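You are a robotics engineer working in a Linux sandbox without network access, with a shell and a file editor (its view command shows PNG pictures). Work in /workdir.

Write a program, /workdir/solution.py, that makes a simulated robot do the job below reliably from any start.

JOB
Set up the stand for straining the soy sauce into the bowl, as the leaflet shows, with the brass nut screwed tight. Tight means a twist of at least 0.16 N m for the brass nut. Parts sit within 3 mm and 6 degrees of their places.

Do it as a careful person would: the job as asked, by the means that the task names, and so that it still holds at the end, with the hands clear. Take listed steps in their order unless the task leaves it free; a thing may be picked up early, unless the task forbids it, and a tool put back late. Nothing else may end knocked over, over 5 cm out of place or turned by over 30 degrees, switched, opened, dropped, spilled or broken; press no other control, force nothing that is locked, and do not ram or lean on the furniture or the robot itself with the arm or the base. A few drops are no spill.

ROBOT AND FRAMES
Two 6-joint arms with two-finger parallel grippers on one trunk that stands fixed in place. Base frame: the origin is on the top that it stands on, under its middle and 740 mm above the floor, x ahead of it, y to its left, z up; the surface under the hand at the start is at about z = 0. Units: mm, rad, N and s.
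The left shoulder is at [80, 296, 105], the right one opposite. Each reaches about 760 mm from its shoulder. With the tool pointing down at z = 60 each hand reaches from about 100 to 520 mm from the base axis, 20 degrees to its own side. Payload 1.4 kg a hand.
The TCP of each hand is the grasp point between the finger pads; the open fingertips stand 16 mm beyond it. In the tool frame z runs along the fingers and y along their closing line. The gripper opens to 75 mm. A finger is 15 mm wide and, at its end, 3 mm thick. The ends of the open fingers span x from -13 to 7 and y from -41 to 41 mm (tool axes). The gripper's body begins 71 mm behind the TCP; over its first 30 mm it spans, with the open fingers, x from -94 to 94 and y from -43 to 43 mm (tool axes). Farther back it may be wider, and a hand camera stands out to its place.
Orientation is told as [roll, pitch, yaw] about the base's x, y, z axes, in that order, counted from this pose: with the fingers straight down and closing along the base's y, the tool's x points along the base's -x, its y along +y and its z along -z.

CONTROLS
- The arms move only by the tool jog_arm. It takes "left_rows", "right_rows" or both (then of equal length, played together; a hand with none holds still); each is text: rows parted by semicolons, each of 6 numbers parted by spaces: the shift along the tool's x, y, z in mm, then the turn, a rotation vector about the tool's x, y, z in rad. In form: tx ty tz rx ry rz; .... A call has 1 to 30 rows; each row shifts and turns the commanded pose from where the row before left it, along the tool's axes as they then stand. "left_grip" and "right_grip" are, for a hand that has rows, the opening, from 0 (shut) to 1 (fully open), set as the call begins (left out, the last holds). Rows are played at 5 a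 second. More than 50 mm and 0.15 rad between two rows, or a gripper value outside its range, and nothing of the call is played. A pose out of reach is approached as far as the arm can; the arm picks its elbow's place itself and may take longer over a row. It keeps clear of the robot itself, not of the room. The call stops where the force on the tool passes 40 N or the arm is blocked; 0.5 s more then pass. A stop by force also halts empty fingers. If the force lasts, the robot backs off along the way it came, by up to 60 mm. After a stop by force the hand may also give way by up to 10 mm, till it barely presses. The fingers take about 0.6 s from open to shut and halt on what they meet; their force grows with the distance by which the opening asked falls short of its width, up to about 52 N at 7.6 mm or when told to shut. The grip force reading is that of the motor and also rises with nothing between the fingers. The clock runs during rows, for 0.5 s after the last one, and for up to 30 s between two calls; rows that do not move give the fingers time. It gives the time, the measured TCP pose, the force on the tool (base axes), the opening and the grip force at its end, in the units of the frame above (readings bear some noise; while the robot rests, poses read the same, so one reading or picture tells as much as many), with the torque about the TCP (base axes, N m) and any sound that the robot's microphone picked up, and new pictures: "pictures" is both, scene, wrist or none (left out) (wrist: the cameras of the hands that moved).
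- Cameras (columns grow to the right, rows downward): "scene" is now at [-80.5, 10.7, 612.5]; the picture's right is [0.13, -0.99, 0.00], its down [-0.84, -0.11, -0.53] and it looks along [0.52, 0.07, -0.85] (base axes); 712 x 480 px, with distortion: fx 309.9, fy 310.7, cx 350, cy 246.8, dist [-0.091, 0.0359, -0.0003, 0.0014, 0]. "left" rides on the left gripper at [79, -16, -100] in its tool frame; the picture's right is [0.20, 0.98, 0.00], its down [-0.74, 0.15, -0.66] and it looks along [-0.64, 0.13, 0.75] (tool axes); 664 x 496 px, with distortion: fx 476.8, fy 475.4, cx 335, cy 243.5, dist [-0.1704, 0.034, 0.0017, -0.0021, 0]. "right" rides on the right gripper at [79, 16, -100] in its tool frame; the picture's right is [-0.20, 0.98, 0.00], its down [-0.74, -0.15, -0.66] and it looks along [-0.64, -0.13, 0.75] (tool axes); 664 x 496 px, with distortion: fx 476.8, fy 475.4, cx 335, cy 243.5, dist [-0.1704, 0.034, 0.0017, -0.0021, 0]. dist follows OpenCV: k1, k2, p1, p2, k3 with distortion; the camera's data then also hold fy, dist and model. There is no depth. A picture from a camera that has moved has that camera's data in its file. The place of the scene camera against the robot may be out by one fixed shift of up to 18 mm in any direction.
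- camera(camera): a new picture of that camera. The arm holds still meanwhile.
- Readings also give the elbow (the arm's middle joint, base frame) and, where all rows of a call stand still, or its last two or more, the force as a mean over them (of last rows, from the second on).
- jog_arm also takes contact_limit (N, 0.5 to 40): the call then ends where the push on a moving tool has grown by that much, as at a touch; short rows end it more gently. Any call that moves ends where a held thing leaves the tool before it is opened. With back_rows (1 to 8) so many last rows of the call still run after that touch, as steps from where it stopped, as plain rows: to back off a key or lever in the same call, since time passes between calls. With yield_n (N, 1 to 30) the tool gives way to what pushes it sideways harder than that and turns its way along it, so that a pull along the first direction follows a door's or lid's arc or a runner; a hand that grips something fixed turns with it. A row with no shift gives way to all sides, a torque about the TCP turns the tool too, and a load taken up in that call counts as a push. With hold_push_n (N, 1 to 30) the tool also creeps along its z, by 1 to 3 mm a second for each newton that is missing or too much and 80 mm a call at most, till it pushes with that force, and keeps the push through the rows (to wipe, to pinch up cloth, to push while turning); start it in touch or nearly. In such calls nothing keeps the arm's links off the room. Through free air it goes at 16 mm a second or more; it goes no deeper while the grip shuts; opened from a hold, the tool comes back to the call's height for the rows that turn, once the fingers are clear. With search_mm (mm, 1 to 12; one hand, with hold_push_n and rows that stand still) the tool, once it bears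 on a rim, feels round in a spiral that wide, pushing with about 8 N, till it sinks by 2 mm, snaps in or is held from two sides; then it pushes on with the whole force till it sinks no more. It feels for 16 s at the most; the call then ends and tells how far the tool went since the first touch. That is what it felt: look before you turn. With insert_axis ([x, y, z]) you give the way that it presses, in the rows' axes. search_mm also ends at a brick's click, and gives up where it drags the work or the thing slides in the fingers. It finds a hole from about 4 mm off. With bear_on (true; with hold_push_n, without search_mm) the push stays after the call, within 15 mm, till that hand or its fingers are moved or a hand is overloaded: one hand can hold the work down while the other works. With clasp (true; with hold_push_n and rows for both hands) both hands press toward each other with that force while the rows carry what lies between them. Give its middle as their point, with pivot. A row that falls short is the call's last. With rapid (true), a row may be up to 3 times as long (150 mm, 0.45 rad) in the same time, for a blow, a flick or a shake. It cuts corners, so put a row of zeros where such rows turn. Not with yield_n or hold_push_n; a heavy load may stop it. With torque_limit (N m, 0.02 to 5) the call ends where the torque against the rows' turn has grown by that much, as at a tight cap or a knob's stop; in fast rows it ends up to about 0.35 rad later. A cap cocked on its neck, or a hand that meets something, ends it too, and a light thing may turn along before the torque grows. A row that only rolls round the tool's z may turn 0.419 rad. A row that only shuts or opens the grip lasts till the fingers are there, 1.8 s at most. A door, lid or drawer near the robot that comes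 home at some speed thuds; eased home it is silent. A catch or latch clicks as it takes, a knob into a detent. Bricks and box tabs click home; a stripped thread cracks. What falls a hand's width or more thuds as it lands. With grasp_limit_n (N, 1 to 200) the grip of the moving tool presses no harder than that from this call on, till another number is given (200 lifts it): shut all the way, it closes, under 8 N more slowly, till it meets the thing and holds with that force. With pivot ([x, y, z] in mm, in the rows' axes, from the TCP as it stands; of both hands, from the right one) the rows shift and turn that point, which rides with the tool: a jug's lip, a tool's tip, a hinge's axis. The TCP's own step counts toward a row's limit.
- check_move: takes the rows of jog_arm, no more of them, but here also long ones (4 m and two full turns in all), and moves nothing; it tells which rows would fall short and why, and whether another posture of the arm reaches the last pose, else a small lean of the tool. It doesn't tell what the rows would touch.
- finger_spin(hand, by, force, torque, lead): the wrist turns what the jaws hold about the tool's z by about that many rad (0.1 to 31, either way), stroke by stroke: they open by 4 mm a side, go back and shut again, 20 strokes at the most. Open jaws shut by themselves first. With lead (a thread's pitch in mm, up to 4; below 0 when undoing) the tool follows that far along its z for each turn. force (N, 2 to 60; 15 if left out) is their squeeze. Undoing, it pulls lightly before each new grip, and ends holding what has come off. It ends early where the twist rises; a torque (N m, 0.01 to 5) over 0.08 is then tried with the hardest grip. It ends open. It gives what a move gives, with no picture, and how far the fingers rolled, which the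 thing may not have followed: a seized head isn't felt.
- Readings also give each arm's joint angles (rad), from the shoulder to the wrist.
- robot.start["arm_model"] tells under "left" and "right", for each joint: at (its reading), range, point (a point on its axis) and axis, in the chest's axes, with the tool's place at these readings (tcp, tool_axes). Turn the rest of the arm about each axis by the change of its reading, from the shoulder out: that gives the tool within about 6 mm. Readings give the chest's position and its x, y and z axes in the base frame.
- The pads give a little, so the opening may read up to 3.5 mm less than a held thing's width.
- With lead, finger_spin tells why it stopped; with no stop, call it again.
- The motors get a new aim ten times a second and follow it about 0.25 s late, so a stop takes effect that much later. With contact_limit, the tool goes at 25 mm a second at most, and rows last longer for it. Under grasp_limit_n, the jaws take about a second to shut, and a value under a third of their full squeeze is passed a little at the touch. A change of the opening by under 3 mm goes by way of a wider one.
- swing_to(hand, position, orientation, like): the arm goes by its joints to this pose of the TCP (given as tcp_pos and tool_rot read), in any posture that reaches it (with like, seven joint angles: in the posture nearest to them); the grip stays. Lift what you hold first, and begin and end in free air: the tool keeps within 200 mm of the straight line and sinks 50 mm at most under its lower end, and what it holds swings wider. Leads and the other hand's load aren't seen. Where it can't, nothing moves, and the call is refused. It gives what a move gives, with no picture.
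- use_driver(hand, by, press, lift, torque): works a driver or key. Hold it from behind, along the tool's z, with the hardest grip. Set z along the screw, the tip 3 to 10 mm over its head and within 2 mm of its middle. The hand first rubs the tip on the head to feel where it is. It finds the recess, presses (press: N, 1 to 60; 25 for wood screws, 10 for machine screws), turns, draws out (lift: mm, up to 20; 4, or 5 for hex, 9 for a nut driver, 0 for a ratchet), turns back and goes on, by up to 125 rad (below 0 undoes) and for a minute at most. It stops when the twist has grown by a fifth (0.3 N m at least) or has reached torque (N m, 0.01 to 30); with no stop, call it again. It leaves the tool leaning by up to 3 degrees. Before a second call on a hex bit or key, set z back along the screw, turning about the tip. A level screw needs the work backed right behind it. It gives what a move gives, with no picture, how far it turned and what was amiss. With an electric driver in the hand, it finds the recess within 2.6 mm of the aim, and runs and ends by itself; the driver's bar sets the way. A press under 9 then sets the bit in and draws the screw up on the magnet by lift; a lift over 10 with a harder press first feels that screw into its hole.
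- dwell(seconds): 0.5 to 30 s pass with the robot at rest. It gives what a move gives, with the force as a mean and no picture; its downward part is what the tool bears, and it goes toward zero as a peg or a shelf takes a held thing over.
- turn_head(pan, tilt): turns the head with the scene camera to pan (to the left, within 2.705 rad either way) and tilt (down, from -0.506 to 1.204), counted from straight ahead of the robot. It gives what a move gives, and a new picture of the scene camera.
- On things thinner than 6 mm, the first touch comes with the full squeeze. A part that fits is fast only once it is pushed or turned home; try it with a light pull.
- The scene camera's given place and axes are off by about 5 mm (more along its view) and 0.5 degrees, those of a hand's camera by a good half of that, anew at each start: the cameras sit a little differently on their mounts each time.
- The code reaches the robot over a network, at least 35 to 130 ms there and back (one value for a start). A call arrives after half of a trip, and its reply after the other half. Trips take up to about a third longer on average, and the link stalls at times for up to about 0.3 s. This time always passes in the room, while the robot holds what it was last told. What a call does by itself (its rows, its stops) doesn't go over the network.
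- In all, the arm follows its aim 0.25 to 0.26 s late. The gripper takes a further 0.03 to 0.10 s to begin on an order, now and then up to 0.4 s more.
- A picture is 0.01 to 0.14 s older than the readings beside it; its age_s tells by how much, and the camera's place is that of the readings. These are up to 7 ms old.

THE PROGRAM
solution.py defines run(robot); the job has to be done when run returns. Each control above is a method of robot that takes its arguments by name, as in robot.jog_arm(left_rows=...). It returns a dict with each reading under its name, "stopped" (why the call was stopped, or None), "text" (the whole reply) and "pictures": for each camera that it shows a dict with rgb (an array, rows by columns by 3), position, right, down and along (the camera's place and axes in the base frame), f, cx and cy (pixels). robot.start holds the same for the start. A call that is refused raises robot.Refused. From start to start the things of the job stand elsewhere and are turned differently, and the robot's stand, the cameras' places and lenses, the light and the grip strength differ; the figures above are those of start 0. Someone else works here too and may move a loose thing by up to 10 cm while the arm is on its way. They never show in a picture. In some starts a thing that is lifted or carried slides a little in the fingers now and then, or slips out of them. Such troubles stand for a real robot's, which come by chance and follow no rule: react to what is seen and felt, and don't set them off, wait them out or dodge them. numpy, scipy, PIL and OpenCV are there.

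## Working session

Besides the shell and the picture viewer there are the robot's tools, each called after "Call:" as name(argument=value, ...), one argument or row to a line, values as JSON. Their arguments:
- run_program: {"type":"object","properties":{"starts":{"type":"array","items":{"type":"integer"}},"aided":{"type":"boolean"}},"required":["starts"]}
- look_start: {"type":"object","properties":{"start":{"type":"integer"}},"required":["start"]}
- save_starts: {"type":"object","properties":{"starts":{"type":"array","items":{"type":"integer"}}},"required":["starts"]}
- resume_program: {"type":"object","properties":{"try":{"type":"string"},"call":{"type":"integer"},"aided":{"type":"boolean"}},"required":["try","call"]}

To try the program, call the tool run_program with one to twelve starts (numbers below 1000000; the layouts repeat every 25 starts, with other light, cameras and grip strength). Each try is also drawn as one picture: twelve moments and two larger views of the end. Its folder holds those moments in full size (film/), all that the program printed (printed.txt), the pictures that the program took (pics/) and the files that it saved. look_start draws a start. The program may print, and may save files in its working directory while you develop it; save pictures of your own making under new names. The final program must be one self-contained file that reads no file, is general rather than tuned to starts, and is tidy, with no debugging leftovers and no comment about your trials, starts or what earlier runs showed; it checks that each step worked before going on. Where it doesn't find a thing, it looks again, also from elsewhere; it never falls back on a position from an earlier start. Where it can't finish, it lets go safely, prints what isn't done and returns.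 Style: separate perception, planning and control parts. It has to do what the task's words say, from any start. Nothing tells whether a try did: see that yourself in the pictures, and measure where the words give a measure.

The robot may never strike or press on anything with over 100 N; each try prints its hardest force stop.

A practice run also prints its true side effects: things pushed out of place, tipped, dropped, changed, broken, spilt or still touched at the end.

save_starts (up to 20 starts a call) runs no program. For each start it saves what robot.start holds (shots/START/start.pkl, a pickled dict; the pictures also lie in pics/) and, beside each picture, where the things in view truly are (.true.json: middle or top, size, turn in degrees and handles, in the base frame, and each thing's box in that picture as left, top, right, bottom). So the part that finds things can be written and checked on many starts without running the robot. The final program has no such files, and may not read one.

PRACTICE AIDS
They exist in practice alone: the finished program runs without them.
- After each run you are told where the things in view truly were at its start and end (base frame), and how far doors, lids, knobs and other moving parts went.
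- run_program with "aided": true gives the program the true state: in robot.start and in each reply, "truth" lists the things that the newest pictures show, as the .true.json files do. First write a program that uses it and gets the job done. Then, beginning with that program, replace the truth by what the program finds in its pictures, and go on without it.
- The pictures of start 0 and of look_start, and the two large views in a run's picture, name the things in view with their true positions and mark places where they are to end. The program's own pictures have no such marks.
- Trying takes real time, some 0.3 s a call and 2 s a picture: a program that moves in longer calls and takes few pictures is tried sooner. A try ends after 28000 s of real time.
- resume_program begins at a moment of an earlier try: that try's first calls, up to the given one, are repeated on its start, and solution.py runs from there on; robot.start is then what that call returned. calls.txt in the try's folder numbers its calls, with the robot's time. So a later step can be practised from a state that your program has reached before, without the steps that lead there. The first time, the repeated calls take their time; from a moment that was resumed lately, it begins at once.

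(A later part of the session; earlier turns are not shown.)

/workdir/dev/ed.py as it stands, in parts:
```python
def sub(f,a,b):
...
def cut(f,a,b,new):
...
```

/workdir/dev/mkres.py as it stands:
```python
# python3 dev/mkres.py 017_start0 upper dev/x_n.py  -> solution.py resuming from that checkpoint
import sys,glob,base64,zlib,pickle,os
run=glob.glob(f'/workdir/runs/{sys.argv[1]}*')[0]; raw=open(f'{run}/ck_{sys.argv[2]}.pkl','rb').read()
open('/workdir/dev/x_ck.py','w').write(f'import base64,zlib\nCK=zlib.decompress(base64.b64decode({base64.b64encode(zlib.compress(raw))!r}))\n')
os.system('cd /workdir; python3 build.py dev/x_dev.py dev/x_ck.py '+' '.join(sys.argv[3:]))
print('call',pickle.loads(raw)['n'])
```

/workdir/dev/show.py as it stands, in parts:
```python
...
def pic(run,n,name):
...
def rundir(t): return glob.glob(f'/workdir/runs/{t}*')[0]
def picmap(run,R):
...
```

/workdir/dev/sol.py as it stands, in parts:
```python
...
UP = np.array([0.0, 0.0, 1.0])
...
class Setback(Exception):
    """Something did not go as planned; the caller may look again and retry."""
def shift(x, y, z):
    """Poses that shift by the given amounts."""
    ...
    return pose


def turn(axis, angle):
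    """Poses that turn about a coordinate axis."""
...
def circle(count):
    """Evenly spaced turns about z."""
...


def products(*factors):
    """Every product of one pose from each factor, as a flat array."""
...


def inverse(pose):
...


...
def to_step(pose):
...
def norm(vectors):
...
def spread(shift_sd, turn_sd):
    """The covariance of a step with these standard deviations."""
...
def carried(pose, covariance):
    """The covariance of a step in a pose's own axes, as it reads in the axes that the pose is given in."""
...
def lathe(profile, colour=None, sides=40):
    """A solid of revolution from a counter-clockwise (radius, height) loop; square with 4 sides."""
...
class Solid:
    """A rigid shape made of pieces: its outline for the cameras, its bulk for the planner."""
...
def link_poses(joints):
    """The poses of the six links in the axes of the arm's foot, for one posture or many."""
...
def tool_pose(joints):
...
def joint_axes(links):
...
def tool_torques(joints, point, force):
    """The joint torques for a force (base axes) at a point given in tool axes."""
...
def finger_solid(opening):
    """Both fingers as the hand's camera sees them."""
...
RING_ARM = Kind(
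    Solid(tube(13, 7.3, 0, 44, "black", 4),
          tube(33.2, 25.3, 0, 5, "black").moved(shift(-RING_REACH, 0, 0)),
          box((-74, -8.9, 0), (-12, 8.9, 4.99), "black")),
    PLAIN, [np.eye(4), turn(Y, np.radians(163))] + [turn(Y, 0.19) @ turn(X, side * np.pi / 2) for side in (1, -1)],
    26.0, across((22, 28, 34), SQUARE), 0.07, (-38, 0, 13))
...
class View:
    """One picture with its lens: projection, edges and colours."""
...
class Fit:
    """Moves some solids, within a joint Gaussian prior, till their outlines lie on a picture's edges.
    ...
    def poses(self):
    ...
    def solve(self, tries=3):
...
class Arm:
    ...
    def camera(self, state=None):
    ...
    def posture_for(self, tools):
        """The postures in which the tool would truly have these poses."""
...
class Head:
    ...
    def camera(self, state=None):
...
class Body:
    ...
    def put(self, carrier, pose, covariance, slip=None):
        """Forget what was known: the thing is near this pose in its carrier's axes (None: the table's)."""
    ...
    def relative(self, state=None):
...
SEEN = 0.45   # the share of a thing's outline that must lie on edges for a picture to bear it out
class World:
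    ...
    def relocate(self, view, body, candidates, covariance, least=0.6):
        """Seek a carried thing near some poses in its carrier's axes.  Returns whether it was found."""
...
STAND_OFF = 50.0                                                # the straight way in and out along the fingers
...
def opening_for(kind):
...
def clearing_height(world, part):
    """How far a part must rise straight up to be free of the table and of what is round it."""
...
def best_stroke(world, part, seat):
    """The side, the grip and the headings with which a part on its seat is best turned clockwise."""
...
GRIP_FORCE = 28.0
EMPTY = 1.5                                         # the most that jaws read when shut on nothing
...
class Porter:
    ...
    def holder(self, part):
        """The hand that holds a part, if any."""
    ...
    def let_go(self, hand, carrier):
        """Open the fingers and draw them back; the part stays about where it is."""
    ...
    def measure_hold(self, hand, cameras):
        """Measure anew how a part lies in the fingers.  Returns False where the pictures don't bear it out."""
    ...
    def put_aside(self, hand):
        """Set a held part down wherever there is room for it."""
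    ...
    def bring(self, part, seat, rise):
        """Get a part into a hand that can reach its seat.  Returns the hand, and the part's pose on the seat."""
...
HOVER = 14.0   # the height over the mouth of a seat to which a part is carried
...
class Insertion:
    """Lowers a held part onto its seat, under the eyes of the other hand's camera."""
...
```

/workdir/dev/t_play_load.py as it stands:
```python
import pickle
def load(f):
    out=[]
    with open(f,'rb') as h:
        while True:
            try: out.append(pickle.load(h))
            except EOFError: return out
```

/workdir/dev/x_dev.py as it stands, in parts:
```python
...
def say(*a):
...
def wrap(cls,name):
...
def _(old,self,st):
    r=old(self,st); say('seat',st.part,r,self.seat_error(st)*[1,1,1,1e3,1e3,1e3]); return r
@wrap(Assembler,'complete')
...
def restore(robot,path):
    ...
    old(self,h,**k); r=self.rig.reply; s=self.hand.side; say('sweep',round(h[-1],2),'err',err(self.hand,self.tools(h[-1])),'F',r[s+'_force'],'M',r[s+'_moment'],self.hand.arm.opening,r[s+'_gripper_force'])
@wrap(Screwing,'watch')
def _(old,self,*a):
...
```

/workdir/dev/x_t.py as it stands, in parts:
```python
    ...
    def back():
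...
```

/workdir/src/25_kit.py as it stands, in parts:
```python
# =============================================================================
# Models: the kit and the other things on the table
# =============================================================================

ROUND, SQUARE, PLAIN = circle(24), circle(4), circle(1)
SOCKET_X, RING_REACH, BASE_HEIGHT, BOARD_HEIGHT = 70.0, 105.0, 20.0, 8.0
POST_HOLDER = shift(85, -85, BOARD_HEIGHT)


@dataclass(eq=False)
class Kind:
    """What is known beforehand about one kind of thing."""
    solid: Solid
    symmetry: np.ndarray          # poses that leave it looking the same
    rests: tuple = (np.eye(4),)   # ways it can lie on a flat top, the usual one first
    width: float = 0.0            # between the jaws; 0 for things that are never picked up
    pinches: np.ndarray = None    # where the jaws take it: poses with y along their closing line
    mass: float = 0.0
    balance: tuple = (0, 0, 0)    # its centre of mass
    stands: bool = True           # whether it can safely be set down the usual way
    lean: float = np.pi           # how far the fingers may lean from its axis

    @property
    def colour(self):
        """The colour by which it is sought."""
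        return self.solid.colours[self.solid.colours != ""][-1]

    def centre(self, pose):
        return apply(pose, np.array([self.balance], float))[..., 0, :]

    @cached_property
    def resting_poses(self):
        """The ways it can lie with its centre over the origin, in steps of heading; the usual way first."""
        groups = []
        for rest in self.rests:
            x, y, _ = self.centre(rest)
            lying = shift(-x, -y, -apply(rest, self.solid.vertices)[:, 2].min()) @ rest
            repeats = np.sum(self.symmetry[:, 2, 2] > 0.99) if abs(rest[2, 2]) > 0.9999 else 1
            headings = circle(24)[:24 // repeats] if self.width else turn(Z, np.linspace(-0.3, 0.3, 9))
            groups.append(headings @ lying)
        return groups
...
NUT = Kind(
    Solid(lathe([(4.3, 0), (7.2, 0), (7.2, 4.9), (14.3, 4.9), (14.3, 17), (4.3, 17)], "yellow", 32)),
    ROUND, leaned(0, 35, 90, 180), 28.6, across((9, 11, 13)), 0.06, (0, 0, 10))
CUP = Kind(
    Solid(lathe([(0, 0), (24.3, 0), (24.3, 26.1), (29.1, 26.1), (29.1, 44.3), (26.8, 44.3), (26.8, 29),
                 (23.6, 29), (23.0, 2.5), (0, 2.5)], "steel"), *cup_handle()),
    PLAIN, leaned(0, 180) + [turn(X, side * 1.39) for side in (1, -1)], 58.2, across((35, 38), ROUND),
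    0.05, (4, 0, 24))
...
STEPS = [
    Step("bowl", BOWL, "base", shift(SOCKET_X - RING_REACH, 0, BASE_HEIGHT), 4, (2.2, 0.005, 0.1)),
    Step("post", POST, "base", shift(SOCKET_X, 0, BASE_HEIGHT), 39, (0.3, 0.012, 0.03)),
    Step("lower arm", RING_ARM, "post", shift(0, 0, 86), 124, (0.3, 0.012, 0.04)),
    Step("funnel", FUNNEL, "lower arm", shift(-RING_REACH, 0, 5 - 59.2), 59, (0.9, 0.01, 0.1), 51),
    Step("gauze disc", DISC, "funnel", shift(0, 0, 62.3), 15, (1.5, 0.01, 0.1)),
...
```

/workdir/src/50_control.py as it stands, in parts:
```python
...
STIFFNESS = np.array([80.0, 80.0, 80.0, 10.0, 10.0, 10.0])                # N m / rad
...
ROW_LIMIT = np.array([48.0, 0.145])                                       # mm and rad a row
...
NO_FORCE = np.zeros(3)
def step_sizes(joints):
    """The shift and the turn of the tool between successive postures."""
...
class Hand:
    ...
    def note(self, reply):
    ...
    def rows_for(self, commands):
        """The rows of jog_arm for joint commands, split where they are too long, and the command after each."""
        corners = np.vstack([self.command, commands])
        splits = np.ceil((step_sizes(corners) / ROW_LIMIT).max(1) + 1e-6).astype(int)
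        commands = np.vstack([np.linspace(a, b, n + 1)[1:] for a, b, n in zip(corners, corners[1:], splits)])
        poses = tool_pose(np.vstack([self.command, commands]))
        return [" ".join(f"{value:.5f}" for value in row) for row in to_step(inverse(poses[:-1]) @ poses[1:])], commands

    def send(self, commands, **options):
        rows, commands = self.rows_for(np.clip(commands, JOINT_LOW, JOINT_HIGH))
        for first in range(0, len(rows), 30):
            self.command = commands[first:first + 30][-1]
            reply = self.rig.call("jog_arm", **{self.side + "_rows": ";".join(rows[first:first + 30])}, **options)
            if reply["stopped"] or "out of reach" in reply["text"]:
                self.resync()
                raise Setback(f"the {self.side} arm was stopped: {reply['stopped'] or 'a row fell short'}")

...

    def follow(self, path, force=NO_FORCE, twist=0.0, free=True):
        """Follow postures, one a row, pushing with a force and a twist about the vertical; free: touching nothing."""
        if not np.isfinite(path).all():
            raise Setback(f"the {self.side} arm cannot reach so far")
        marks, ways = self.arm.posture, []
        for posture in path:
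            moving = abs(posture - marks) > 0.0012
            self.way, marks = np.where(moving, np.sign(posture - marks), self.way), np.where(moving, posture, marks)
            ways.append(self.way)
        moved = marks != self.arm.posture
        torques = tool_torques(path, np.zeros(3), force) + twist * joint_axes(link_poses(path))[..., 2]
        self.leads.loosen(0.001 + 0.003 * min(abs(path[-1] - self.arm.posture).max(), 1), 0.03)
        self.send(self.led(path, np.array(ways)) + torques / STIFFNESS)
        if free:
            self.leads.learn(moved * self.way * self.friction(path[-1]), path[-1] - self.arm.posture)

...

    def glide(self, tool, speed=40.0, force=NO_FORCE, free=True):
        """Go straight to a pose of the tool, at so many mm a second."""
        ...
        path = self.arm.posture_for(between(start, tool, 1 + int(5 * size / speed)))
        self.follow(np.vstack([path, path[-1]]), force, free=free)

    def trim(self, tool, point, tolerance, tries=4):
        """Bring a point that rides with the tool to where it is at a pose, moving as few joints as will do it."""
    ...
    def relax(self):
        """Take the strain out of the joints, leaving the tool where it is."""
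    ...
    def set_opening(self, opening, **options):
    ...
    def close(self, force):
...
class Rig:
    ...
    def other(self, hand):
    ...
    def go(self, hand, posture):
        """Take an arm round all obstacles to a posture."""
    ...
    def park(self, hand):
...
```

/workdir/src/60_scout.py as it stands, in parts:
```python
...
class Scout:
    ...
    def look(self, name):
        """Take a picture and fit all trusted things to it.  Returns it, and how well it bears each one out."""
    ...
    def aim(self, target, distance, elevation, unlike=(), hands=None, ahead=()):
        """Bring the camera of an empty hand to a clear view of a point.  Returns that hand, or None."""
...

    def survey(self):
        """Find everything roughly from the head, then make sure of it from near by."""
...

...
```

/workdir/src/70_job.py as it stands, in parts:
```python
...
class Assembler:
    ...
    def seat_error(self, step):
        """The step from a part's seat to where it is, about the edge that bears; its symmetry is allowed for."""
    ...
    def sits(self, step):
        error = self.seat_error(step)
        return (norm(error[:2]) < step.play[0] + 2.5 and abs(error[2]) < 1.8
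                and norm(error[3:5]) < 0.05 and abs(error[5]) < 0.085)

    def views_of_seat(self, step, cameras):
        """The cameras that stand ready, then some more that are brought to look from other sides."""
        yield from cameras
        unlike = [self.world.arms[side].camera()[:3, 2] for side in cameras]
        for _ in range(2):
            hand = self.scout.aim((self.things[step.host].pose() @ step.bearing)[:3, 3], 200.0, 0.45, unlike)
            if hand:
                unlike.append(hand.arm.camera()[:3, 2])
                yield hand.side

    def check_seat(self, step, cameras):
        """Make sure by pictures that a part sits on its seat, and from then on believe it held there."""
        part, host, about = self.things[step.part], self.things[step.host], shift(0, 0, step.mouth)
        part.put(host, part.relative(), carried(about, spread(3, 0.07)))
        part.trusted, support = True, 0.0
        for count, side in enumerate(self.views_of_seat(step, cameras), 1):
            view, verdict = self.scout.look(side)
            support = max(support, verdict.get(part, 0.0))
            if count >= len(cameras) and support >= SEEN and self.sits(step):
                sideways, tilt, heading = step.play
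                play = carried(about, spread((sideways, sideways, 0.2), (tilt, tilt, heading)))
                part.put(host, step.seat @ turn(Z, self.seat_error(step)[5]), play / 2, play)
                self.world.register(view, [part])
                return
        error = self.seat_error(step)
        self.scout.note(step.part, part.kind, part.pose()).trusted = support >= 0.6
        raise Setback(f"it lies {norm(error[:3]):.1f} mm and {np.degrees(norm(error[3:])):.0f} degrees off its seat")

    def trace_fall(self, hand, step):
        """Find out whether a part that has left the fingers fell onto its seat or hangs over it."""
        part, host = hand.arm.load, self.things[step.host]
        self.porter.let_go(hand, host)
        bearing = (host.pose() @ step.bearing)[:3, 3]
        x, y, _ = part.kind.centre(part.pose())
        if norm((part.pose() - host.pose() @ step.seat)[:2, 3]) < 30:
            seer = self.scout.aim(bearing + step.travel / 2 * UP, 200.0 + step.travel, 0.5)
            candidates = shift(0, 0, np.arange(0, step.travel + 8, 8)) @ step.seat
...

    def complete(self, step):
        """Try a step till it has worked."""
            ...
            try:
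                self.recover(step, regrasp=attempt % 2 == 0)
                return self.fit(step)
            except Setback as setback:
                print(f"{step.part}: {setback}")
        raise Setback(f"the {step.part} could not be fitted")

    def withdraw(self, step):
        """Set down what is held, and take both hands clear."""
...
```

```bash
cd /workdir/dev; cat > t_nr.py <<'EOF'
from show import *
run=rundir('021_start0'); R=load(run+'/rec.pkl'); M=picmap(run,R)
for n in (444,446,459,477,507,543,585,610,426,428):
    key=[k for k in M if k[0]==n][0]; v=View(pic(run,*M[key])); rr=[r for r in R if r['k']=='reg' and r['pic'][0]==n][-1]
    C=inverse(rr['cam']); B=dict(rr['bodies']); out=[]
    for r in (14.3,14.5,14.7,14.9):
        S=Solid(lathe([(4.3, 0), (7.2, 0), (7.2, 4.9), (r, 4.9), (r, 17), (4.3, 17)], "yellow", 32))
        P=C@B['nut']; others=[(RING_ARM.solid,C@B['upper arm']),(finger_solid(rr['tools']['left'][1]),C@rr['tools']['left'][0])]
        f=Fit(v,[S],P[None],spread(3,.02),others).solve()
        e=(inverse(C@B['post'])@f.poses[0])[:3,3]; d=(inverse(B['post'])@rr['cam'])[:3,2]
        out.append(f'{f.support[0]:.2f} {e[:2]@d[:2]:5.1f} z{e[2]-194:5.1f}')
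    print(n,' | '.join(out))
EOF
python3 t_nr.py; python3 - <<'EOF'
import cv2,glob
f=sorted(glob.glob('/workdir/runs/021_start0/pics/*left.png'))
a=cv2.imread(f[-12])[90:250,260:440]; b=cv2.imread(f[-30])[90:250,260:440]
import numpy as np
cv2.imwrite('/workdir/view/m1.png',cv2.resize(np.hstack([a,b]),None,fx=4,fy=4,interpolation=cv2.INTER_CUBIC))
EOF
```

```text
444 0.68  -5.5 z  8.1 | 0.71  -3.8 z  7.9 | 0.66  -2.0 z  7.7 | 0.62   0.0 z  7.5
446 0.67  -0.2 z  7.8 | 0.69  -3.4 z  7.6 | 0.72  -1.9 z  7.5 | 0.73  -0.1 z  7.6
459 0.75  -1.1 z  7.0 | 0.67  -4.0 z  6.9 | 0.75   2.1 z  7.3 | 0.73  -0.7 z  7.0
477 0.77  -0.9 z  6.2 | 0.77   0.8 z  6.3 | 0.72  -2.7 z  6.1 | 0.74  -0.9 z  6.1
507 0.72  -0.8 z  4.8 | 0.74  -3.6 z  4.6 | 0.76  -2.3 z  4.6 | 0.77  -0.7 z  4.7
543 0.71   0.3 z  2.8 | 0.74  -3.6 z  2.6 | 0.76  -2.1 z  2.7 | 0.74  -0.4 z  2.7
585 0.79  -1.6 z  0.3 | 0.77   0.8 z  0.5 | 0.79  -2.8 z  0.2 | 0.80  -1.1 z  0.2
610 0.70  -0.5 z  0.2 | 0.73  -4.9 z -0.1 | 0.74  -2.9 z  0.0 | 0.74  -1.3 z  0.1
426 0.69   0.0 z 34.7 | 0.74   0.8 z 34.7 | 0.68   2.2 z 34.7 | 0.70   2.9 z 34.7
428 0.54   3.1 z 34.0 | 0.61   0.9 z 34.1 | 0.66   2.1 z 34.1 | 0.65   3.4 z 34.0
```

View /workdir/view/m1.png

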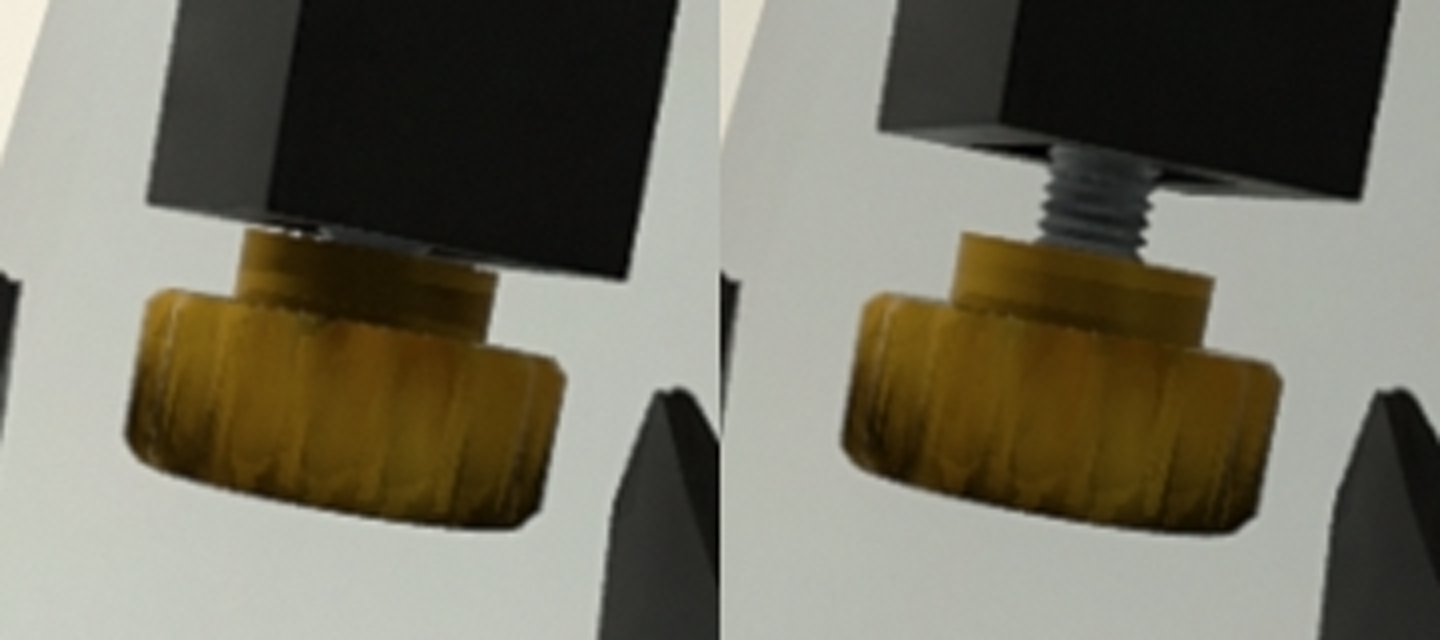

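```bash
cd /workdir/dev; python3 - <<'EOF'
s=open('t_nr.py').read()
s=s.replace("for r in (14.3,14.5,14.7,14.9):","for b,r,c in ((8.6,14.9,1),(8.9,14.9,1),(8.9,15,1),(8.9,14.9,.7),(8.9,14.9,1.3),(8.9,14.8,1)):").replace("[(4.3, 0), (7.2, 0), (7.2, 4.9), (r, 4.9), (r, 17), (4.3, 17)]","[(4.3,0),(b,0),(b,5),(r-c,5),(r,5+c),(r,17-c),(r-c,17),(4.3,17)]").replace("610,426,428","610,426,428,423,431,415,418")
s=s.replace("    key=[k","    if not [k for k in M if k[0]==n]: continue\n    key=[k")
open('t_nr.py','w').write(s)
EOF
python3 t_nr.py
```

```text
444 0.65   1.1 z  7.4 | 0.64   1.3 z  7.4 | 0.64   2.2 z  7.3 | 0.63   1.7 z  7.4 | 0.61   0.6 z  7.5 | 0.64   0.4 z  7.5
446 0.59   0.6 z  7.8 | 0.63   0.7 z  7.8 | 0.64   1.5 z  7.9 | 0.57   0.9 z  7.8 | 0.61   0.4 z  7.8 | 0.61   0.1 z  7.8
459 0.64   0.2 z  7.2 | 0.68   0.2 z  7.1 | 0.68   1.0 z  7.2 | 0.61   0.4 z  7.2 | 0.63  -0.2 z  7.2 | 0.65  -0.6 z  7.1
477 0.65  -0.2 z  6.2 | 0.66  -0.2 z  6.2 | 0.68   0.7 z  6.3 | 0.62   0.2 z  6.3 | 0.63  -0.6 z  6.2 | 0.65  -0.9 z  6.2
507 0.58   0.4 z  4.8 | 0.62   0.5 z  4.8 | 0.62   1.3 z  4.8 | 0.61   0.3 z  4.8 | 0.66   0.1 z  4.8 | 0.62  -0.4 z  4.7
543 0.63   0.5 z  2.8 | 0.66   0.7 z  2.8 | 0.64   1.5 z  2.9 | 0.60   0.9 z  2.8 | 0.62   0.4 z  2.8 | 0.63  -0.2 z  2.8
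585 0.66  -0.3 z  0.4 | 0.63  -0.3 z  0.4 | 0.69   0.5 z  0.5 | 0.64  -0.2 z  0.4 | 0.67  -0.5 z  0.4 | 0.69  -1.2 z  0.4
610 0.62  -0.5 z  0.2 | 0.65  -0.5 z  0.2 | 0.62   0.4 z  0.2 | 0.62  -0.2 z  0.2 | 0.63  -0.9 z  0.2 | 0.65  -1.5 z  0.1
426 0.62   3.6 z 34.8 | 0.60   4.1 z 34.8 | 0.53   3.9 z 34.8 | 0.57   3.6 z 34.7 | 0.55   3.7 z 34.7 | 0.61   3.5 z 34.8
428 0.57   3.8 z 33.9 | 0.60   4.2 z 34.0 | 0.58   4.8 z 33.9 | 0.57   4.0 z 34.0 | 0.62   3.8 z 34.0 | 0.58   3.3 z 33.9
423 0.50   6.2 z 32.8 | 0.48   4.7 z 33.6 | 0.52   5.4 z 32.9 | 0.53   4.3 z 33.7 | 0.44   4.0 z 33.7 | 0.46   4.5 z 33.7
431 0.61   2.8 z 22.8 | 0.60   3.1 z 22.8 | 0.58   3.7 z 22.8 | 0.60   3.2 z 22.8 | 0.55   3.1 z 22.9 | 0.61   2.5 z 22.8
415 0.63 133.6 z-204.1 | 0.68 133.8 z-204.2 | 0.68 134.6 z-204.3 | 0.64 133.3 z-204.0 | 0.68 132.5 z-203.9 | 0.68 132.4 z-203.9
```

```bash
cd /workdir/dev; python3 - <<'EOF'
s=open('t_nr.py').read()
s=s.replace("((8.6,14.9,1),(8.9,14.9,1),(8.9,15,1),(8.9,14.9,.7),(8.9,14.9,1.3),(8.9,14.8,1))","((8.6,14.9,0),(8.9,14.9,0),(9.2,14.9,0),(8.9,14.9,.15),(8.9,14.9,.3))").replace("(b,5),(r-c,5),(r,5+c),(r,17-c),(r-c,17),(4.3,17)","(b,5+c),(r,5+c),(r,17-c),(4.3,17-c)")
open('t_nr.py','w').write(s)
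EOF
python3 t_nr.py
```

```text
444 0.72   0.4 z  7.5 | 0.75   0.6 z  7.5 | 0.78   0.7 z  7.5 | 0.79   1.2 z  7.5 | 0.78   1.6 z  7.5
446 0.76   0.4 z  7.8 | 0.77   0.3 z  7.7 | 0.75   0.6 z  7.8 | 0.79   1.2 z  7.8 | 0.71   1.7 z  7.8
459 0.76  -0.3 z  7.1 | 0.80  -0.3 z  7.1 | 0.79   0.1 z  7.1 | 0.80   0.5 z  7.1 | 0.74   1.3 z  7.1
477 0.74  -0.7 z  6.2 | 0.77  -0.4 z  6.2 | 0.76  -0.2 z  6.2 | 0.77   0.4 z  6.2 | 0.69   1.0 z  6.2
507 0.77  -0.2 z  4.7 | 0.82   0.1 z  4.8 | 0.81   0.1 z  4.8 | 0.80   0.9 z  4.8 | 0.75   1.7 z  4.9
543 0.75   0.0 z  2.7 | 0.80   0.2 z  2.7 | 0.80   0.5 z  2.8 | 0.82   1.1 z  2.8 | 0.73   1.7 z  2.8
585 0.76  -0.8 z  0.3 | 0.83  -0.6 z  0.4 | 0.82  -0.5 z  0.3 | 0.85   0.4 z  0.4 | 0.79   0.9 z  0.5
610 0.74  -1.0 z  0.1 | 0.79  -0.7 z  0.1 | 0.78  -0.6 z  0.1 | 0.79  -0.1 z  0.1 | 0.80   0.6 z  0.2
426 0.77   3.1 z 34.7 | 0.76   3.4 z 34.7 | 0.73   4.0 z 34.7 | 0.72   4.0 z 34.7 | 0.64   4.2 z 34.6
428 0.77   3.6 z 34.0 | 0.68   3.8 z 34.0 | 0.68   3.9 z 34.0 | 0.72   3.9 z 34.0 | 0.74   4.4 z 34.0
423 0.68   5.5 z 32.8 | 0.66   4.9 z 33.0 | 0.57   4.3 z 33.7 | 0.67   3.7 z 33.3 | 0.67   3.1 z 33.4
431 0.74   3.0 z 22.9 | 0.71   3.3 z 22.8 | 0.69   3.6 z 22.8 | 0.73   3.3 z 22.9 | 0.67   3.5 z 22.9
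415 0.74 132.7 z-203.9 | 0.78 132.3 z-203.8 | 0.78 132.6 z-203.9 | 0.79 132.9 z-203.9 | 0.77 133.3 z-203.9
```

```bash
cd /workdir; cat > /tmp/e.py <<'EOF'
import sys; sys.path.insert(0,'/workdir/dev')
from ed import *
sub('src/25_kit.py','[(4.3, 0), (7.2, 0), (7.2, 4.9), (14.3, 4.9), (14.3, 17), (4.3, 17)]','[(4.3, 0), (8.9, 0), (8.9, 5.1), (14.9, 5.1), (14.9, 16.9), (4.3, 16.9)]')
sub('src/25_kit.py','180), 28.6, across','180), 29.4, across')
cut('src/50_control.py','        corners = np.vstack([self.command, commands])','    def send(','''        corners = np.vstack([self.command, commands])
        while len(long := np.nonzero((step_sizes(corners) > ROW_LIMIT).any(1))[0]):
            corners = np.insert(corners, long + 1, (corners[long] + corners[long + 1]) / 2, 0)
        poses = tool_pose(corners)
        return [" ".join(f"{value:.5f}" for value in row) for row in to_step(inverse(poses[:-1]) @ poses[1:])], corners[1:]

''')
cut('src/50_control.py','    def follow(self','        if not np.isfinite(path)','''    def follow(self, path, force=NO_FORCE, free=True, **options):
        """Follow postures, one a row, pushing with a force; free: touching nothing, so that errors can be learnt from."""
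''')
sub('src/50_control.py','''        torques = tool_torques(path, np.zeros(3), force) + twist * joint_axes(link_poses(path))[..., 2]
''','')
sub('src/50_control.py','+ torques / STIFFNESS)','+ tool_torques(path, np.zeros(3), force) / STIFFNESS, **options)')
sub('src/50_control.py','speed=40.0, force=NO_FORCE, free=True','speed=40.0, free=True')
sub('src/50_control.py','path[-1]]), force, free=free)','path[-1]]), free=free)')
open('/workdir/src/66_screwing.py','w').write('''# =============================================================================
# The job: screwing the nut tight
# =============================================================================

TIGHT = 0.22          # N m; the task asks for 0.16
HARDEST_GRIP = 52.0
SEATED = 1.0          # the height under which the nut counts as down on its seat
STROKES, PATIENCE = 90, 8


class Screwing:
    """Turns a nut that hangs on its stud down in strokes, with a new grip for each, till it is tight."""

    def __init__(self, scout, step):
        self.scout, self.rig, self.step = scout, scout.rig, step
        self.nut, self.post = scout.things[step.part], scout.things[step.host]
        side, self.grip, self.headings = best_stroke(scout.world, self.nut, self.post.pose() @ step.seat)
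        self.hand = self.rig.hands[side]

    @property
    def height(self):
        return (self.nut.relative() - self.step.seat)[2, 3]

    def tools(self, headings):
        return self.post.pose() @ shift(0, 0, self.height) @ self.step.seat @ turn(Z, headings) @ self.grip

    def watch(self, doubt):
        """See how high the nut is on the stud, allowing for some mm of doubt."""
        self.nut.put(self.post, shift(0, 0, self.height) @ self.step.seat, spread((0.4, 0.4, doubt), 0.03))
        self.nut.trusted = True
        if self.scout.look(self.hand.side)[1].get(self.nut, 0.0) < SEEN:
            self.scout.lose(self.step.part)
            raise Setback("it is not seen on the stud")

    def sweep(self, headings, **options):
        self.hand.follow(self.hand.arm.posture_for(self.tools(np.r_[headings, headings[-1]])), **options)

    def stroke(self, force, push):
        """Grip, turn clockwise, open and go back.  Returns whether the twist grew to tight."""
        hand, tight = self.hand, False
        hand.trim(self.tools(self.headings[0]), np.zeros(3), 2.0, tries=2)
        hand.close(force)
        try:
            if abs(hand.arm.opening - NUT.width) < 4:
                self.sweep(self.headings, force=-push * UP, free=False, torque_limit=TIGHT)
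                hand.relax()
        except Setback as stop:
            tight = "torque" in str(stop)
        hand.set_opening(opening_for(NUT))
        reached = norm(to_step(inverse(hand.arm.pose()) @ self.tools(self.headings))[:, 3:]).argmin()
        self.sweep(self.headings[reached::-1])
        return tight

    def turn_down(self):
        """Make strokes till two in a row have met a tight twist with the nut on its seat."""
        force, heights, tight = GRIP_FORCE, [self.height], 0
        while tight < 2:
            idle = sum(height < self.height + 0.5 for height in heights)
            if idle > PATIENCE + 4 or len(heights) > STROKES:
                raise Setback(f"it does not get tight; it is {self.height:.1f} mm over its seat")
            resisted = self.stroke(force, push=3.0 if idle > 4 else 1.0)
            self.watch(1.0)
            tight = tight + 1 if resisted and self.height < SEATED else 0
            if heights[-1] < SEATED and not resisted:
                force = min(force + 3, HARDEST_GRIP)
            heights.append(self.height)

    def run(self):
        hand = self.hand
        self.rig.park(self.rig.other(hand))
        hand.set_opening(opening_for(NUT))
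        self.rig.go(hand, hand.arm.posture_for(self.tools(self.headings[0]) @ shift(0, 0, -STAND_OFF)))
        self.watch(3.0)
        hand.glide(self.tools(self.headings[0]))
        try:
            self.watch(1.0)
            self.turn_down()
        finally:
            hand.glide(hand.arm.pose() @ shift(0, 0, -STAND_OFF), 70.0)
'''.replace('STROKES, PATIENCE = 90, 8','STROKES, PATIENCE = 90, 12   # in all, and in a row without headway').replace('PATIENCE + 4','PATIENCE'))
sub('src/60_scout.py','''    def survey(self):''','''    def lose(self, name):
        """Doubt where a part is; it may lie on the table under where it was."""
        kind = self.things[name].kind
        x, y, _ = kind.centre(self.things[name].pose())
        self.note(name, kind, shift(x, y, 0) @ kind.resting_poses[0][0]).trusted = False

    def survey(self):''')
cut('src/70_job.py','        error = self.seat_error(step)\n        self.scout.note','    def complete','''        error = self.seat_error(step)
        self.scout.lose(step.part)
        raise Setback(f"it seems {norm(error[:3]):.1f} mm and {np.degrees(norm(error[3:])):.0f} degrees off its seat")

    def seek_on_seat(self, step):
        """Look whether a missing part is on its seat, hangs over it or lies askew in it."""
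        part, host, about = self.things[step.part], self.things[step.host], shift(0, 0, step.mouth)
        candidates = np.concatenate([
            shift(0, 0, np.arange(0, step.travel + 4, 6)) @ step.seat,
            products(step.seat, turn(Z, np.linspace(-0.6, 0.6, 5)) if step.kind is CUP else PLAIN),
            *(products(step.bearing @ shift(0, 0, 3 + 20 * tilt), circle(8) @ turn(Y, tilt) @ inverse(circle(8)),
                       inverse(about)) for tilt in (0.15, 0.35, 0.6) if step.host != "post")])
        middle = (host.pose() @ step.bearing)[:3, 3] + step.travel / 3 * UP
        unlike, before = [], part.pose()
        for _ in range(2):
            seer = self.scout.aim(middle, 200.0 + step.travel, 0.5, unlike)
            if not seer:
                break
            view = self.scout.look(seer.side)[0]
            unlike.append(view.source.camera()[:3, 2])
            if part.trusted:
                return
            part.put(host, step.seat, spread(3, 0.06))
            part.trusted = self.world.relocate(view, part, candidates, carried(about, spread(3, 0.07)), 0.65)
            if not part.trusted:
                self.scout.note(step.part, part.kind, before)

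    def recover(self, step, regrasp):
        """After a setback, bring a part that was in a hand to a state from which the step can begin anew."""
        part = self.things[step.part]
        hand = self.porter.holder(part)
        if not hand:
            return
        hand.close(GRIP_FORCE)
        if hand.arm.opening < EMPTY:
            self.porter.let_go(hand, None)
            return self.scout.lose(step.part)
        held = self.porter.measure_hold(hand, [hand.side])
        hand.glide(shift(0, 0, clearing_height(self.world, part)) @ hand.arm.pose())
        if regrasp or not held:
            self.porter.put_aside(hand)

    def is_placed(self, step):
        """Whether a part is believed to be on its seat or, if it has a thread, on that."""
        if self.things[step.part].carrier is not self.things[step.host]:
            return False
        return self.sits(step) or (step.thread > 0 and norm(self.seat_error(step)[:3]) < step.thread + 4)

    def fit(self, step):
        """One try at a step."""
        part, host, cameras = self.things[step.part], self.things[step.host], []
        if not self.is_placed(step):
            hand, pose = self.porter.bring(part, host.pose() @ step.seat, step.travel + HOVER)
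            insertion = Insertion(self.porter, hand, step, pose)
            insertion.run()
            cameras = insertion.cameras
        if step.thread:
            screwing = Screwing(self.scout, step)
            screwing.run()
            cameras = [screwing.hand.side]
        self.check_seat(step, cameras)

''')
sub('src/70_job.py','''                self.recover(step, regrasp=attempt % 2 == 0)
''','''                self.recover(step, regrasp=attempt % 2 == 0)
                if attempt and not self.things[step.part].trusted:
                    self.seek_on_seat(step)
''')
EOF
python3 /tmp/e.py; python3 - <<'EOF'
import sys; sys.path.insert(0,'/workdir/dev')
from ed import *
sub('dev/x_dev.py',"@wrap(Screwing,'watch')","@wrap(Assembler,'seek_on_seat')\ndef _(old,self,st):\n    say('SEEKSEAT',st.part); old(self,st); say('SEEKSEAT ->',self.things[st.part].trusted,self.seat_error(st)*[1,1,1,1e3,1e3,1e3])\n@wrap(Screwing,'watch')")
sub('dev/x_dev.py',"    r=old(self,st); say('seat',st.part,r,","    r=old(self,st); say('seat',st.part,bool(r),")
EOF
cat > dev/x_r.py <<'EOF'
def RUN(robot):
    A=restore(robot,CK); left=STEPS[FROM:]
    try:
        while left: A.complete(left[0]); left.pop(0)
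    except Setback as s: print('Stopped',s)
    A.withdraw((left or STEPS)[0])
EOF
echo "FROM=7" > dev/x_f.py; python3 dev/mkres.py 017_start0 upper dev/x_f.py dev/x_r.py; cd dev; python3 -c "import sol"
```

```text
call 409
```

```bash
cd /workdir; ls; ls src dev; wc -l src/*.py solution.py
```

```text
build.py
dev
pics
runs
shots
solution.py
src
start0
view
dev:
ba.py
ba0.pkl
ba1.pkl
basic.py
calls.py
d.py
ed.py
err.py
err2.py
fing.pkl
fing.py
k0.py
leaf.py
load0.py
log.txt
mkres.py
mont.py
rec.pkl
shapes.py
show.py
sol.py
t_bowl.py
t_bowl2.py
t_bowl3.py
t_col.py
t_ekf.py
t_find.py
t_find2.py
t_fr.py
t_fr2.py
t_fr3.py
t_kin.py
t_nr.py
t_plan.py
t_play.py
t_play2.py
t_play_load.py
t_rd.py
t_st.py
tru.py
vis.py
x_a.py
x_ck.py
x_ctl.py
x_dev.py
x_f.py
x_n.py
x_play.py
x_r.py
x_t.py

src:
00_head.py
10_geometry.py
20_robot.py
25_kit.py
30_view.py
32_fit.py
34_belief.py
36_world.py
38_find.py
40_room.py
42_plans.py
50_control.py
60_scout.py
62_porter.py
64_fitting.py
66_screwing.py
70_job.py
    22 src/00_head.py
   263 src/10_geometry.py
   143 src/20_robot.py
   148 src/25_kit.py
   146 src/30_view.py
   147 src/32_fit.py
   160 src/34_belief.py
   158 src/36_world.py
   166 src/38_find.py
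   169 src/40_room.py
   203 src/42_plans.py
   231 src/50_control.py
   186 src/60_scout.py
   124 src/62_porter.py
   111 src/64_fitting.py
    79 src/66_screwing.py
   148 src/70_job.py
  2790 solution.py
  5394 total
```

```bash
cd /workdir; cat src/66_screwing.py src/70_job.py
```

```text
# =============================================================================
# The job: screwing the nut tight
# =============================================================================

TIGHT = 0.22          # N m; the task asks for 0.16
HARDEST_GRIP = 52.0
SEATED = 1.0          # the height under which the nut counts as down on its seat
STROKES, PATIENCE = 90, 12   # in all, and in a row without headway


class Screwing:
    """Turns a nut that hangs on its stud down in strokes, with a new grip for each, till it is tight."""

    def __init__(self, scout, step):
        self.scout, self.rig, self.step = scout, scout.rig, step
        self.nut, self.post = scout.things[step.part], scout.things[step.host]
        side, self.grip, self.headings = best_stroke(scout.world, self.nut, self.post.pose() @ step.seat)
        self.hand = self.rig.hands[side]

    @property
    def height(self):
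        return (self.nut.relative() - self.step.seat)[2, 3]

    def tools(self, headings):
        return self.post.pose() @ shift(0, 0, self.height) @ self.step.seat @ turn(Z, headings) @ self.grip

    def watch(self, doubt):
        """See how high the nut is on the stud, allowing for some mm of doubt."""
        self.nut.put(self.post, shift(0, 0, self.height) @ self.step.seat, spread((0.4, 0.4, doubt), 0.03))
        self.nut.trusted = True
        if self.scout.look(self.hand.side)[1].get(self.nut, 0.0) < SEEN:
            self.scout.lose(self.step.part)
            raise Setback("it is not seen on the stud")

    def sweep(self, headings, **options):
        self.hand.follow(self.hand.arm.posture_for(self.tools(np.r_[headings, headings[-1]])), **options)

    def stroke(self, force, push):
        """Grip, turn clockwise, open and go back.  Returns whether the twist grew to tight."""
        hand, tight = self.hand, False
        hand.trim(self.tools(self.headings[0]), np.zeros(3), 2.0, tries=2)
        hand.close(force)
        try:
            if abs(hand.arm.opening - NUT.width) < 4:
                self.sweep(self.headings, force=-push * UP, free=False, torque_limit=TIGHT)
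                hand.relax()
        except Setback as stop:
            tight = "torque" in str(stop)
        hand.set_opening(opening_for(NUT))
        reached = norm(to_step(inverse(hand.arm.pose()) @ self.tools(self.headings))[:, 3:]).argmin()
        self.sweep(self.headings[reached::-1])
        return tight

    def turn_down(self):
        """Make strokes till two in a row have met a tight twist with the nut on its seat."""
        force, heights, tight = GRIP_FORCE, [self.height], 0
        while tight < 2:
            idle = sum(height < self.height + 0.5 for height in heights)
            if idle > PATIENCE or len(heights) > STROKES:
                raise Setback(f"it does not get tight; it is {self.height:.1f} mm over its seat")
            resisted = self.stroke(force, push=3.0 if idle > 4 else 1.0)
            self.watch(1.0)
            tight = tight + 1 if resisted and self.height < SEATED else 0
            if heights[-1] < SEATED and not resisted:
                force = min(force + 3, HARDEST_GRIP)
            heights.append(self.height)

    def run(self):
        hand = self.hand
        self.rig.park(self.rig.other(hand))
        hand.set_opening(opening_for(NUT))
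        self.rig.go(hand, hand.arm.posture_for(self.tools(self.headings[0]) @ shift(0, 0, -STAND_OFF)))
        self.watch(3.0)
        hand.glide(self.tools(self.headings[0]))
        try:
            self.watch(1.0)
            self.turn_down()
        finally:
            hand.glide(hand.arm.pose() @ shift(0, 0, -STAND_OFF), 70.0)
# =============================================================================
# The job: the leaflet's steps
# =============================================================================

TRIES = 7


class Assembler:
    """Works through the leaflet, checks each step and sets right what goes wrong."""

    def __init__(self, robot):
        self.world = World()
        self.rig = Rig(robot, self.world)
        self.scout = Scout(self.rig)
        self.porter = Porter(self.scout)
        self.things = self.scout.things

    def seat_error(self, step):
        """The step from a part's seat to where it is, about the edge that bears; its symmetry is allowed for."""
        part = self.things[step.part]
        errors = to_step(inverse(self.things[step.host].pose() @ step.bearing)
                         @ part.pose() @ part.kind.symmetry @ shift(0, 0, step.mouth))
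        return errors[norm(errors[:, 3:]).argmin()] * (1, 1, 1, 1, 1, part.kind.symmetry is not ROUND)

    def sits(self, step):
        error = self.seat_error(step)
        return (norm(error[:2]) < step.play[0] + 2.5 and abs(error[2]) < 1.8
                and norm(error[3:5]) < 0.05 and abs(error[5]) < 0.085)

    def views_of_seat(self, step, cameras):
        """The cameras that stand ready, then some more that are brought to look from other sides."""
        yield from cameras
        unlike = [self.world.arms[side].camera()[:3, 2] for side in cameras]
        for _ in range(2):
            hand = self.scout.aim((self.things[step.host].pose() @ step.bearing)[:3, 3], 200.0, 0.45, unlike)
            if hand:
                unlike.append(hand.arm.camera()[:3, 2])
                yield hand.side

    def check_seat(self, step, cameras):
        """Make sure by pictures that a part sits on its seat, and from then on believe it held there."""
        part, host, about = self.things[step.part], self.things[step.host], shift(0, 0, step.mouth)
        part.put(host, part.relative(), carried(about, spread(3, 0.07)))
        part.trusted, support = True, 0.0
        for count, side in enumerate(self.views_of_seat(step, cameras), 1):
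            view, verdict = self.scout.look(side)
            support = max(support, verdict.get(part, 0.0))
            if count >= len(cameras) and support >= SEEN and self.sits(step):
                sideways, tilt, heading = step.play
                play = carried(about, spread((sideways, sideways, 0.2), (tilt, tilt, heading)))
                part.put(host, step.seat @ turn(Z, self.seat_error(step)[5]), play / 2, play)
                self.world.register(view, [part])
                return
        error = self.seat_error(step)
        self.scout.lose(step.part)
        raise Setback(f"it seems {norm(error[:3]):.1f} mm and {np.degrees(norm(error[3:])):.0f} degrees off its seat")

    def seek_on_seat(self, step):
        """Look whether a missing part is on its seat, hangs over it or lies askew in it."""
        part, host, about = self.things[step.part], self.things[step.host], shift(0, 0, step.mouth)
        candidates = np.concatenate([
            shift(0, 0, np.arange(0, step.travel + 4, 6)) @ step.seat,
            products(step.seat, turn(Z, np.linspace(-0.6, 0.6, 5)) if step.kind is CUP else PLAIN),
            *(products(step.bearing @ shift(0, 0, 3 + 20 * tilt), circle(8) @ turn(Y, tilt) @ inverse(circle(8)),
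                       inverse(about)) for tilt in (0.15, 0.35, 0.6) if step.host != "post")])
        middle = (host.pose() @ step.bearing)[:3, 3] + step.travel / 3 * UP
        unlike, before = [], part.pose()
        for _ in range(2):
            seer = self.scout.aim(middle, 200.0 + step.travel, 0.5, unlike)
            if not seer:
                break
            view = self.scout.look(seer.side)[0]
            unlike.append(view.source.camera()[:3, 2])
            if part.trusted:
                return
            part.put(host, step.seat, spread(3, 0.06))
            part.trusted = self.world.relocate(view, part, candidates, carried(about, spread(3, 0.07)), 0.65)
            if not part.trusted:
                self.scout.note(step.part, part.kind, before)

    def recover(self, step, regrasp):
        """After a setback, bring a part that was in a hand to a state from which the step can begin anew."""
        part = self.things[step.part]
        hand = self.porter.holder(part)
        if not hand:
            return
        hand.close(GRIP_FORCE)
        if hand.arm.opening < EMPTY:
            self.porter.let_go(hand, None)
            return self.scout.lose(step.part)
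        held = self.porter.measure_hold(hand, [hand.side])
        hand.glide(shift(0, 0, clearing_height(self.world, part)) @ hand.arm.pose())
        if regrasp or not held:
            self.porter.put_aside(hand)

    def is_placed(self, step):
        """Whether a part is believed to be on its seat or, if it has a thread, on that."""
        if self.things[step.part].carrier is not self.things[step.host]:
            return False
        return self.sits(step) or (step.thread > 0 and norm(self.seat_error(step)[:3]) < step.thread + 4)

    def fit(self, step):
        """One try at a step."""
        part, host, cameras = self.things[step.part], self.things[step.host], []
        if not self.is_placed(step):
            hand, pose = self.porter.bring(part, host.pose() @ step.seat, step.travel + HOVER)
            insertion = Insertion(self.porter, hand, step, pose)
            insertion.run()
            cameras = insertion.cameras
        if step.thread:
            screwing = Screwing(self.scout, step)
            screwing.run()
            cameras = [screwing.hand.side]
        self.check_seat(step, cameras)

    def complete(self, step):
        """Try a step till it has worked."""
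        for attempt in range(TRIES):
            try:
                self.recover(step, regrasp=attempt % 2 == 0)
                if attempt and not self.things[step.part].trusted:
                    self.seek_on_seat(step)
                return self.fit(step)
            except Setback as setback:
                print(f"{step.part}: {setback}")
        raise Setback(f"the {step.part} could not be fitted")

    def withdraw(self, step):
        """Set down what is held, and take both hands clear."""
        for _ in range(3):
            with suppress(Setback):
                self.recover(step, regrasp=True)
        for hand in list(self.rig.hands.values()) * 2:
            with suppress(Setback):
                self.rig.park(hand)


def run(robot):
    assembler, left = Assembler(robot), list(STEPS)
    try:
        assembler.rig.unfold()
        assembler.scout.survey()
        while left:
            assembler.complete(left[0])
            left.pop(0)
    except Setback as setback:
        print(f"Stopped: {setback}.  Not done: {', '.join(step.part for step in left)}.")
    assembler.withdraw((left or STEPS)[0])
```

Call:
resume_program(
  try="017_start0",
  call=409,
)

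```text
start 0: the program ran to its end; ended at 1473 s after 341 calls; force stops 0; side effects: none; picture: runs/023_start0/film.png
truly, at the start (base frame, mm): catch bowl middle [133.0, -111.0, 21.0], turned -105.0 degrees; square post middle [450.0, 235.0, 113.0], turned -90.0 degrees; ring arm middle [359.0, 466.0, 29.0], turned 22.0 degrees; steel funnel middle [465.0, -66.0, 47.0], turned 143.0 degrees; gauze disc middle [451.0, -296.0, 24.0], turned 18.0 degrees; red spacer middle [496.0, 170.0, 10.0], turned -70.0 degrees; ring arm middle [363.0, 315.0, 30.0], turned -90.0 degrees; strainer cup middle [280.0, -116.0, 30.0], turned 90.0 degrees; seed basket middle [240.0, -355.0, 17.0], turned -18.0 degrees; brass nut middle [240.0, 325.0, 17.0], turned 39.0 degrees; teal t-shirt middle [437.0, -435.0, 41.0]; blue board middle [365.0, -180.0, 16.0], turned -90.0 degrees; green board middle [365.0, 320.0, 17.0], turned -90.0 degrees; washing tub middle [445.0, -440.0, 35.0], turned 0.0 degrees; slate base middle [360.0, 70.0, 30.0], turned -90.0 degrees; blue straining cloth middle [591.0, 332.0, 15.0]
truly, at the end (base frame, mm): catch bowl middle [325.0, 70.0, 41.0], turned -74.0 degrees; square post middle [429.0, 70.0, 125.0], turned -90.0 degrees; ring arm middle [366.0, 70.0, 191.0], turned -90.0 degrees; steel funnel middle [326.0, 70.0, 89.0], turned 141.0 degrees; gauze disc middle [326.0, 70.0, 129.0], turned 83.0 degrees; red spacer middle [429.0, 70.0, 160.0], turned 1.0 degrees; ring arm middle [367.0, 70.0, 127.0], turned -90.0 degrees; strainer cup middle [323.0, 40.0, 170.0], turned -92.0 degrees; seed basket middle [325.0, 68.0, 194.0], turned 86.0 degrees; brass nut middle [428.0, 70.0, 223.0], turned -45.0 degrees
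end 750 calls 1473s real 1480s
```

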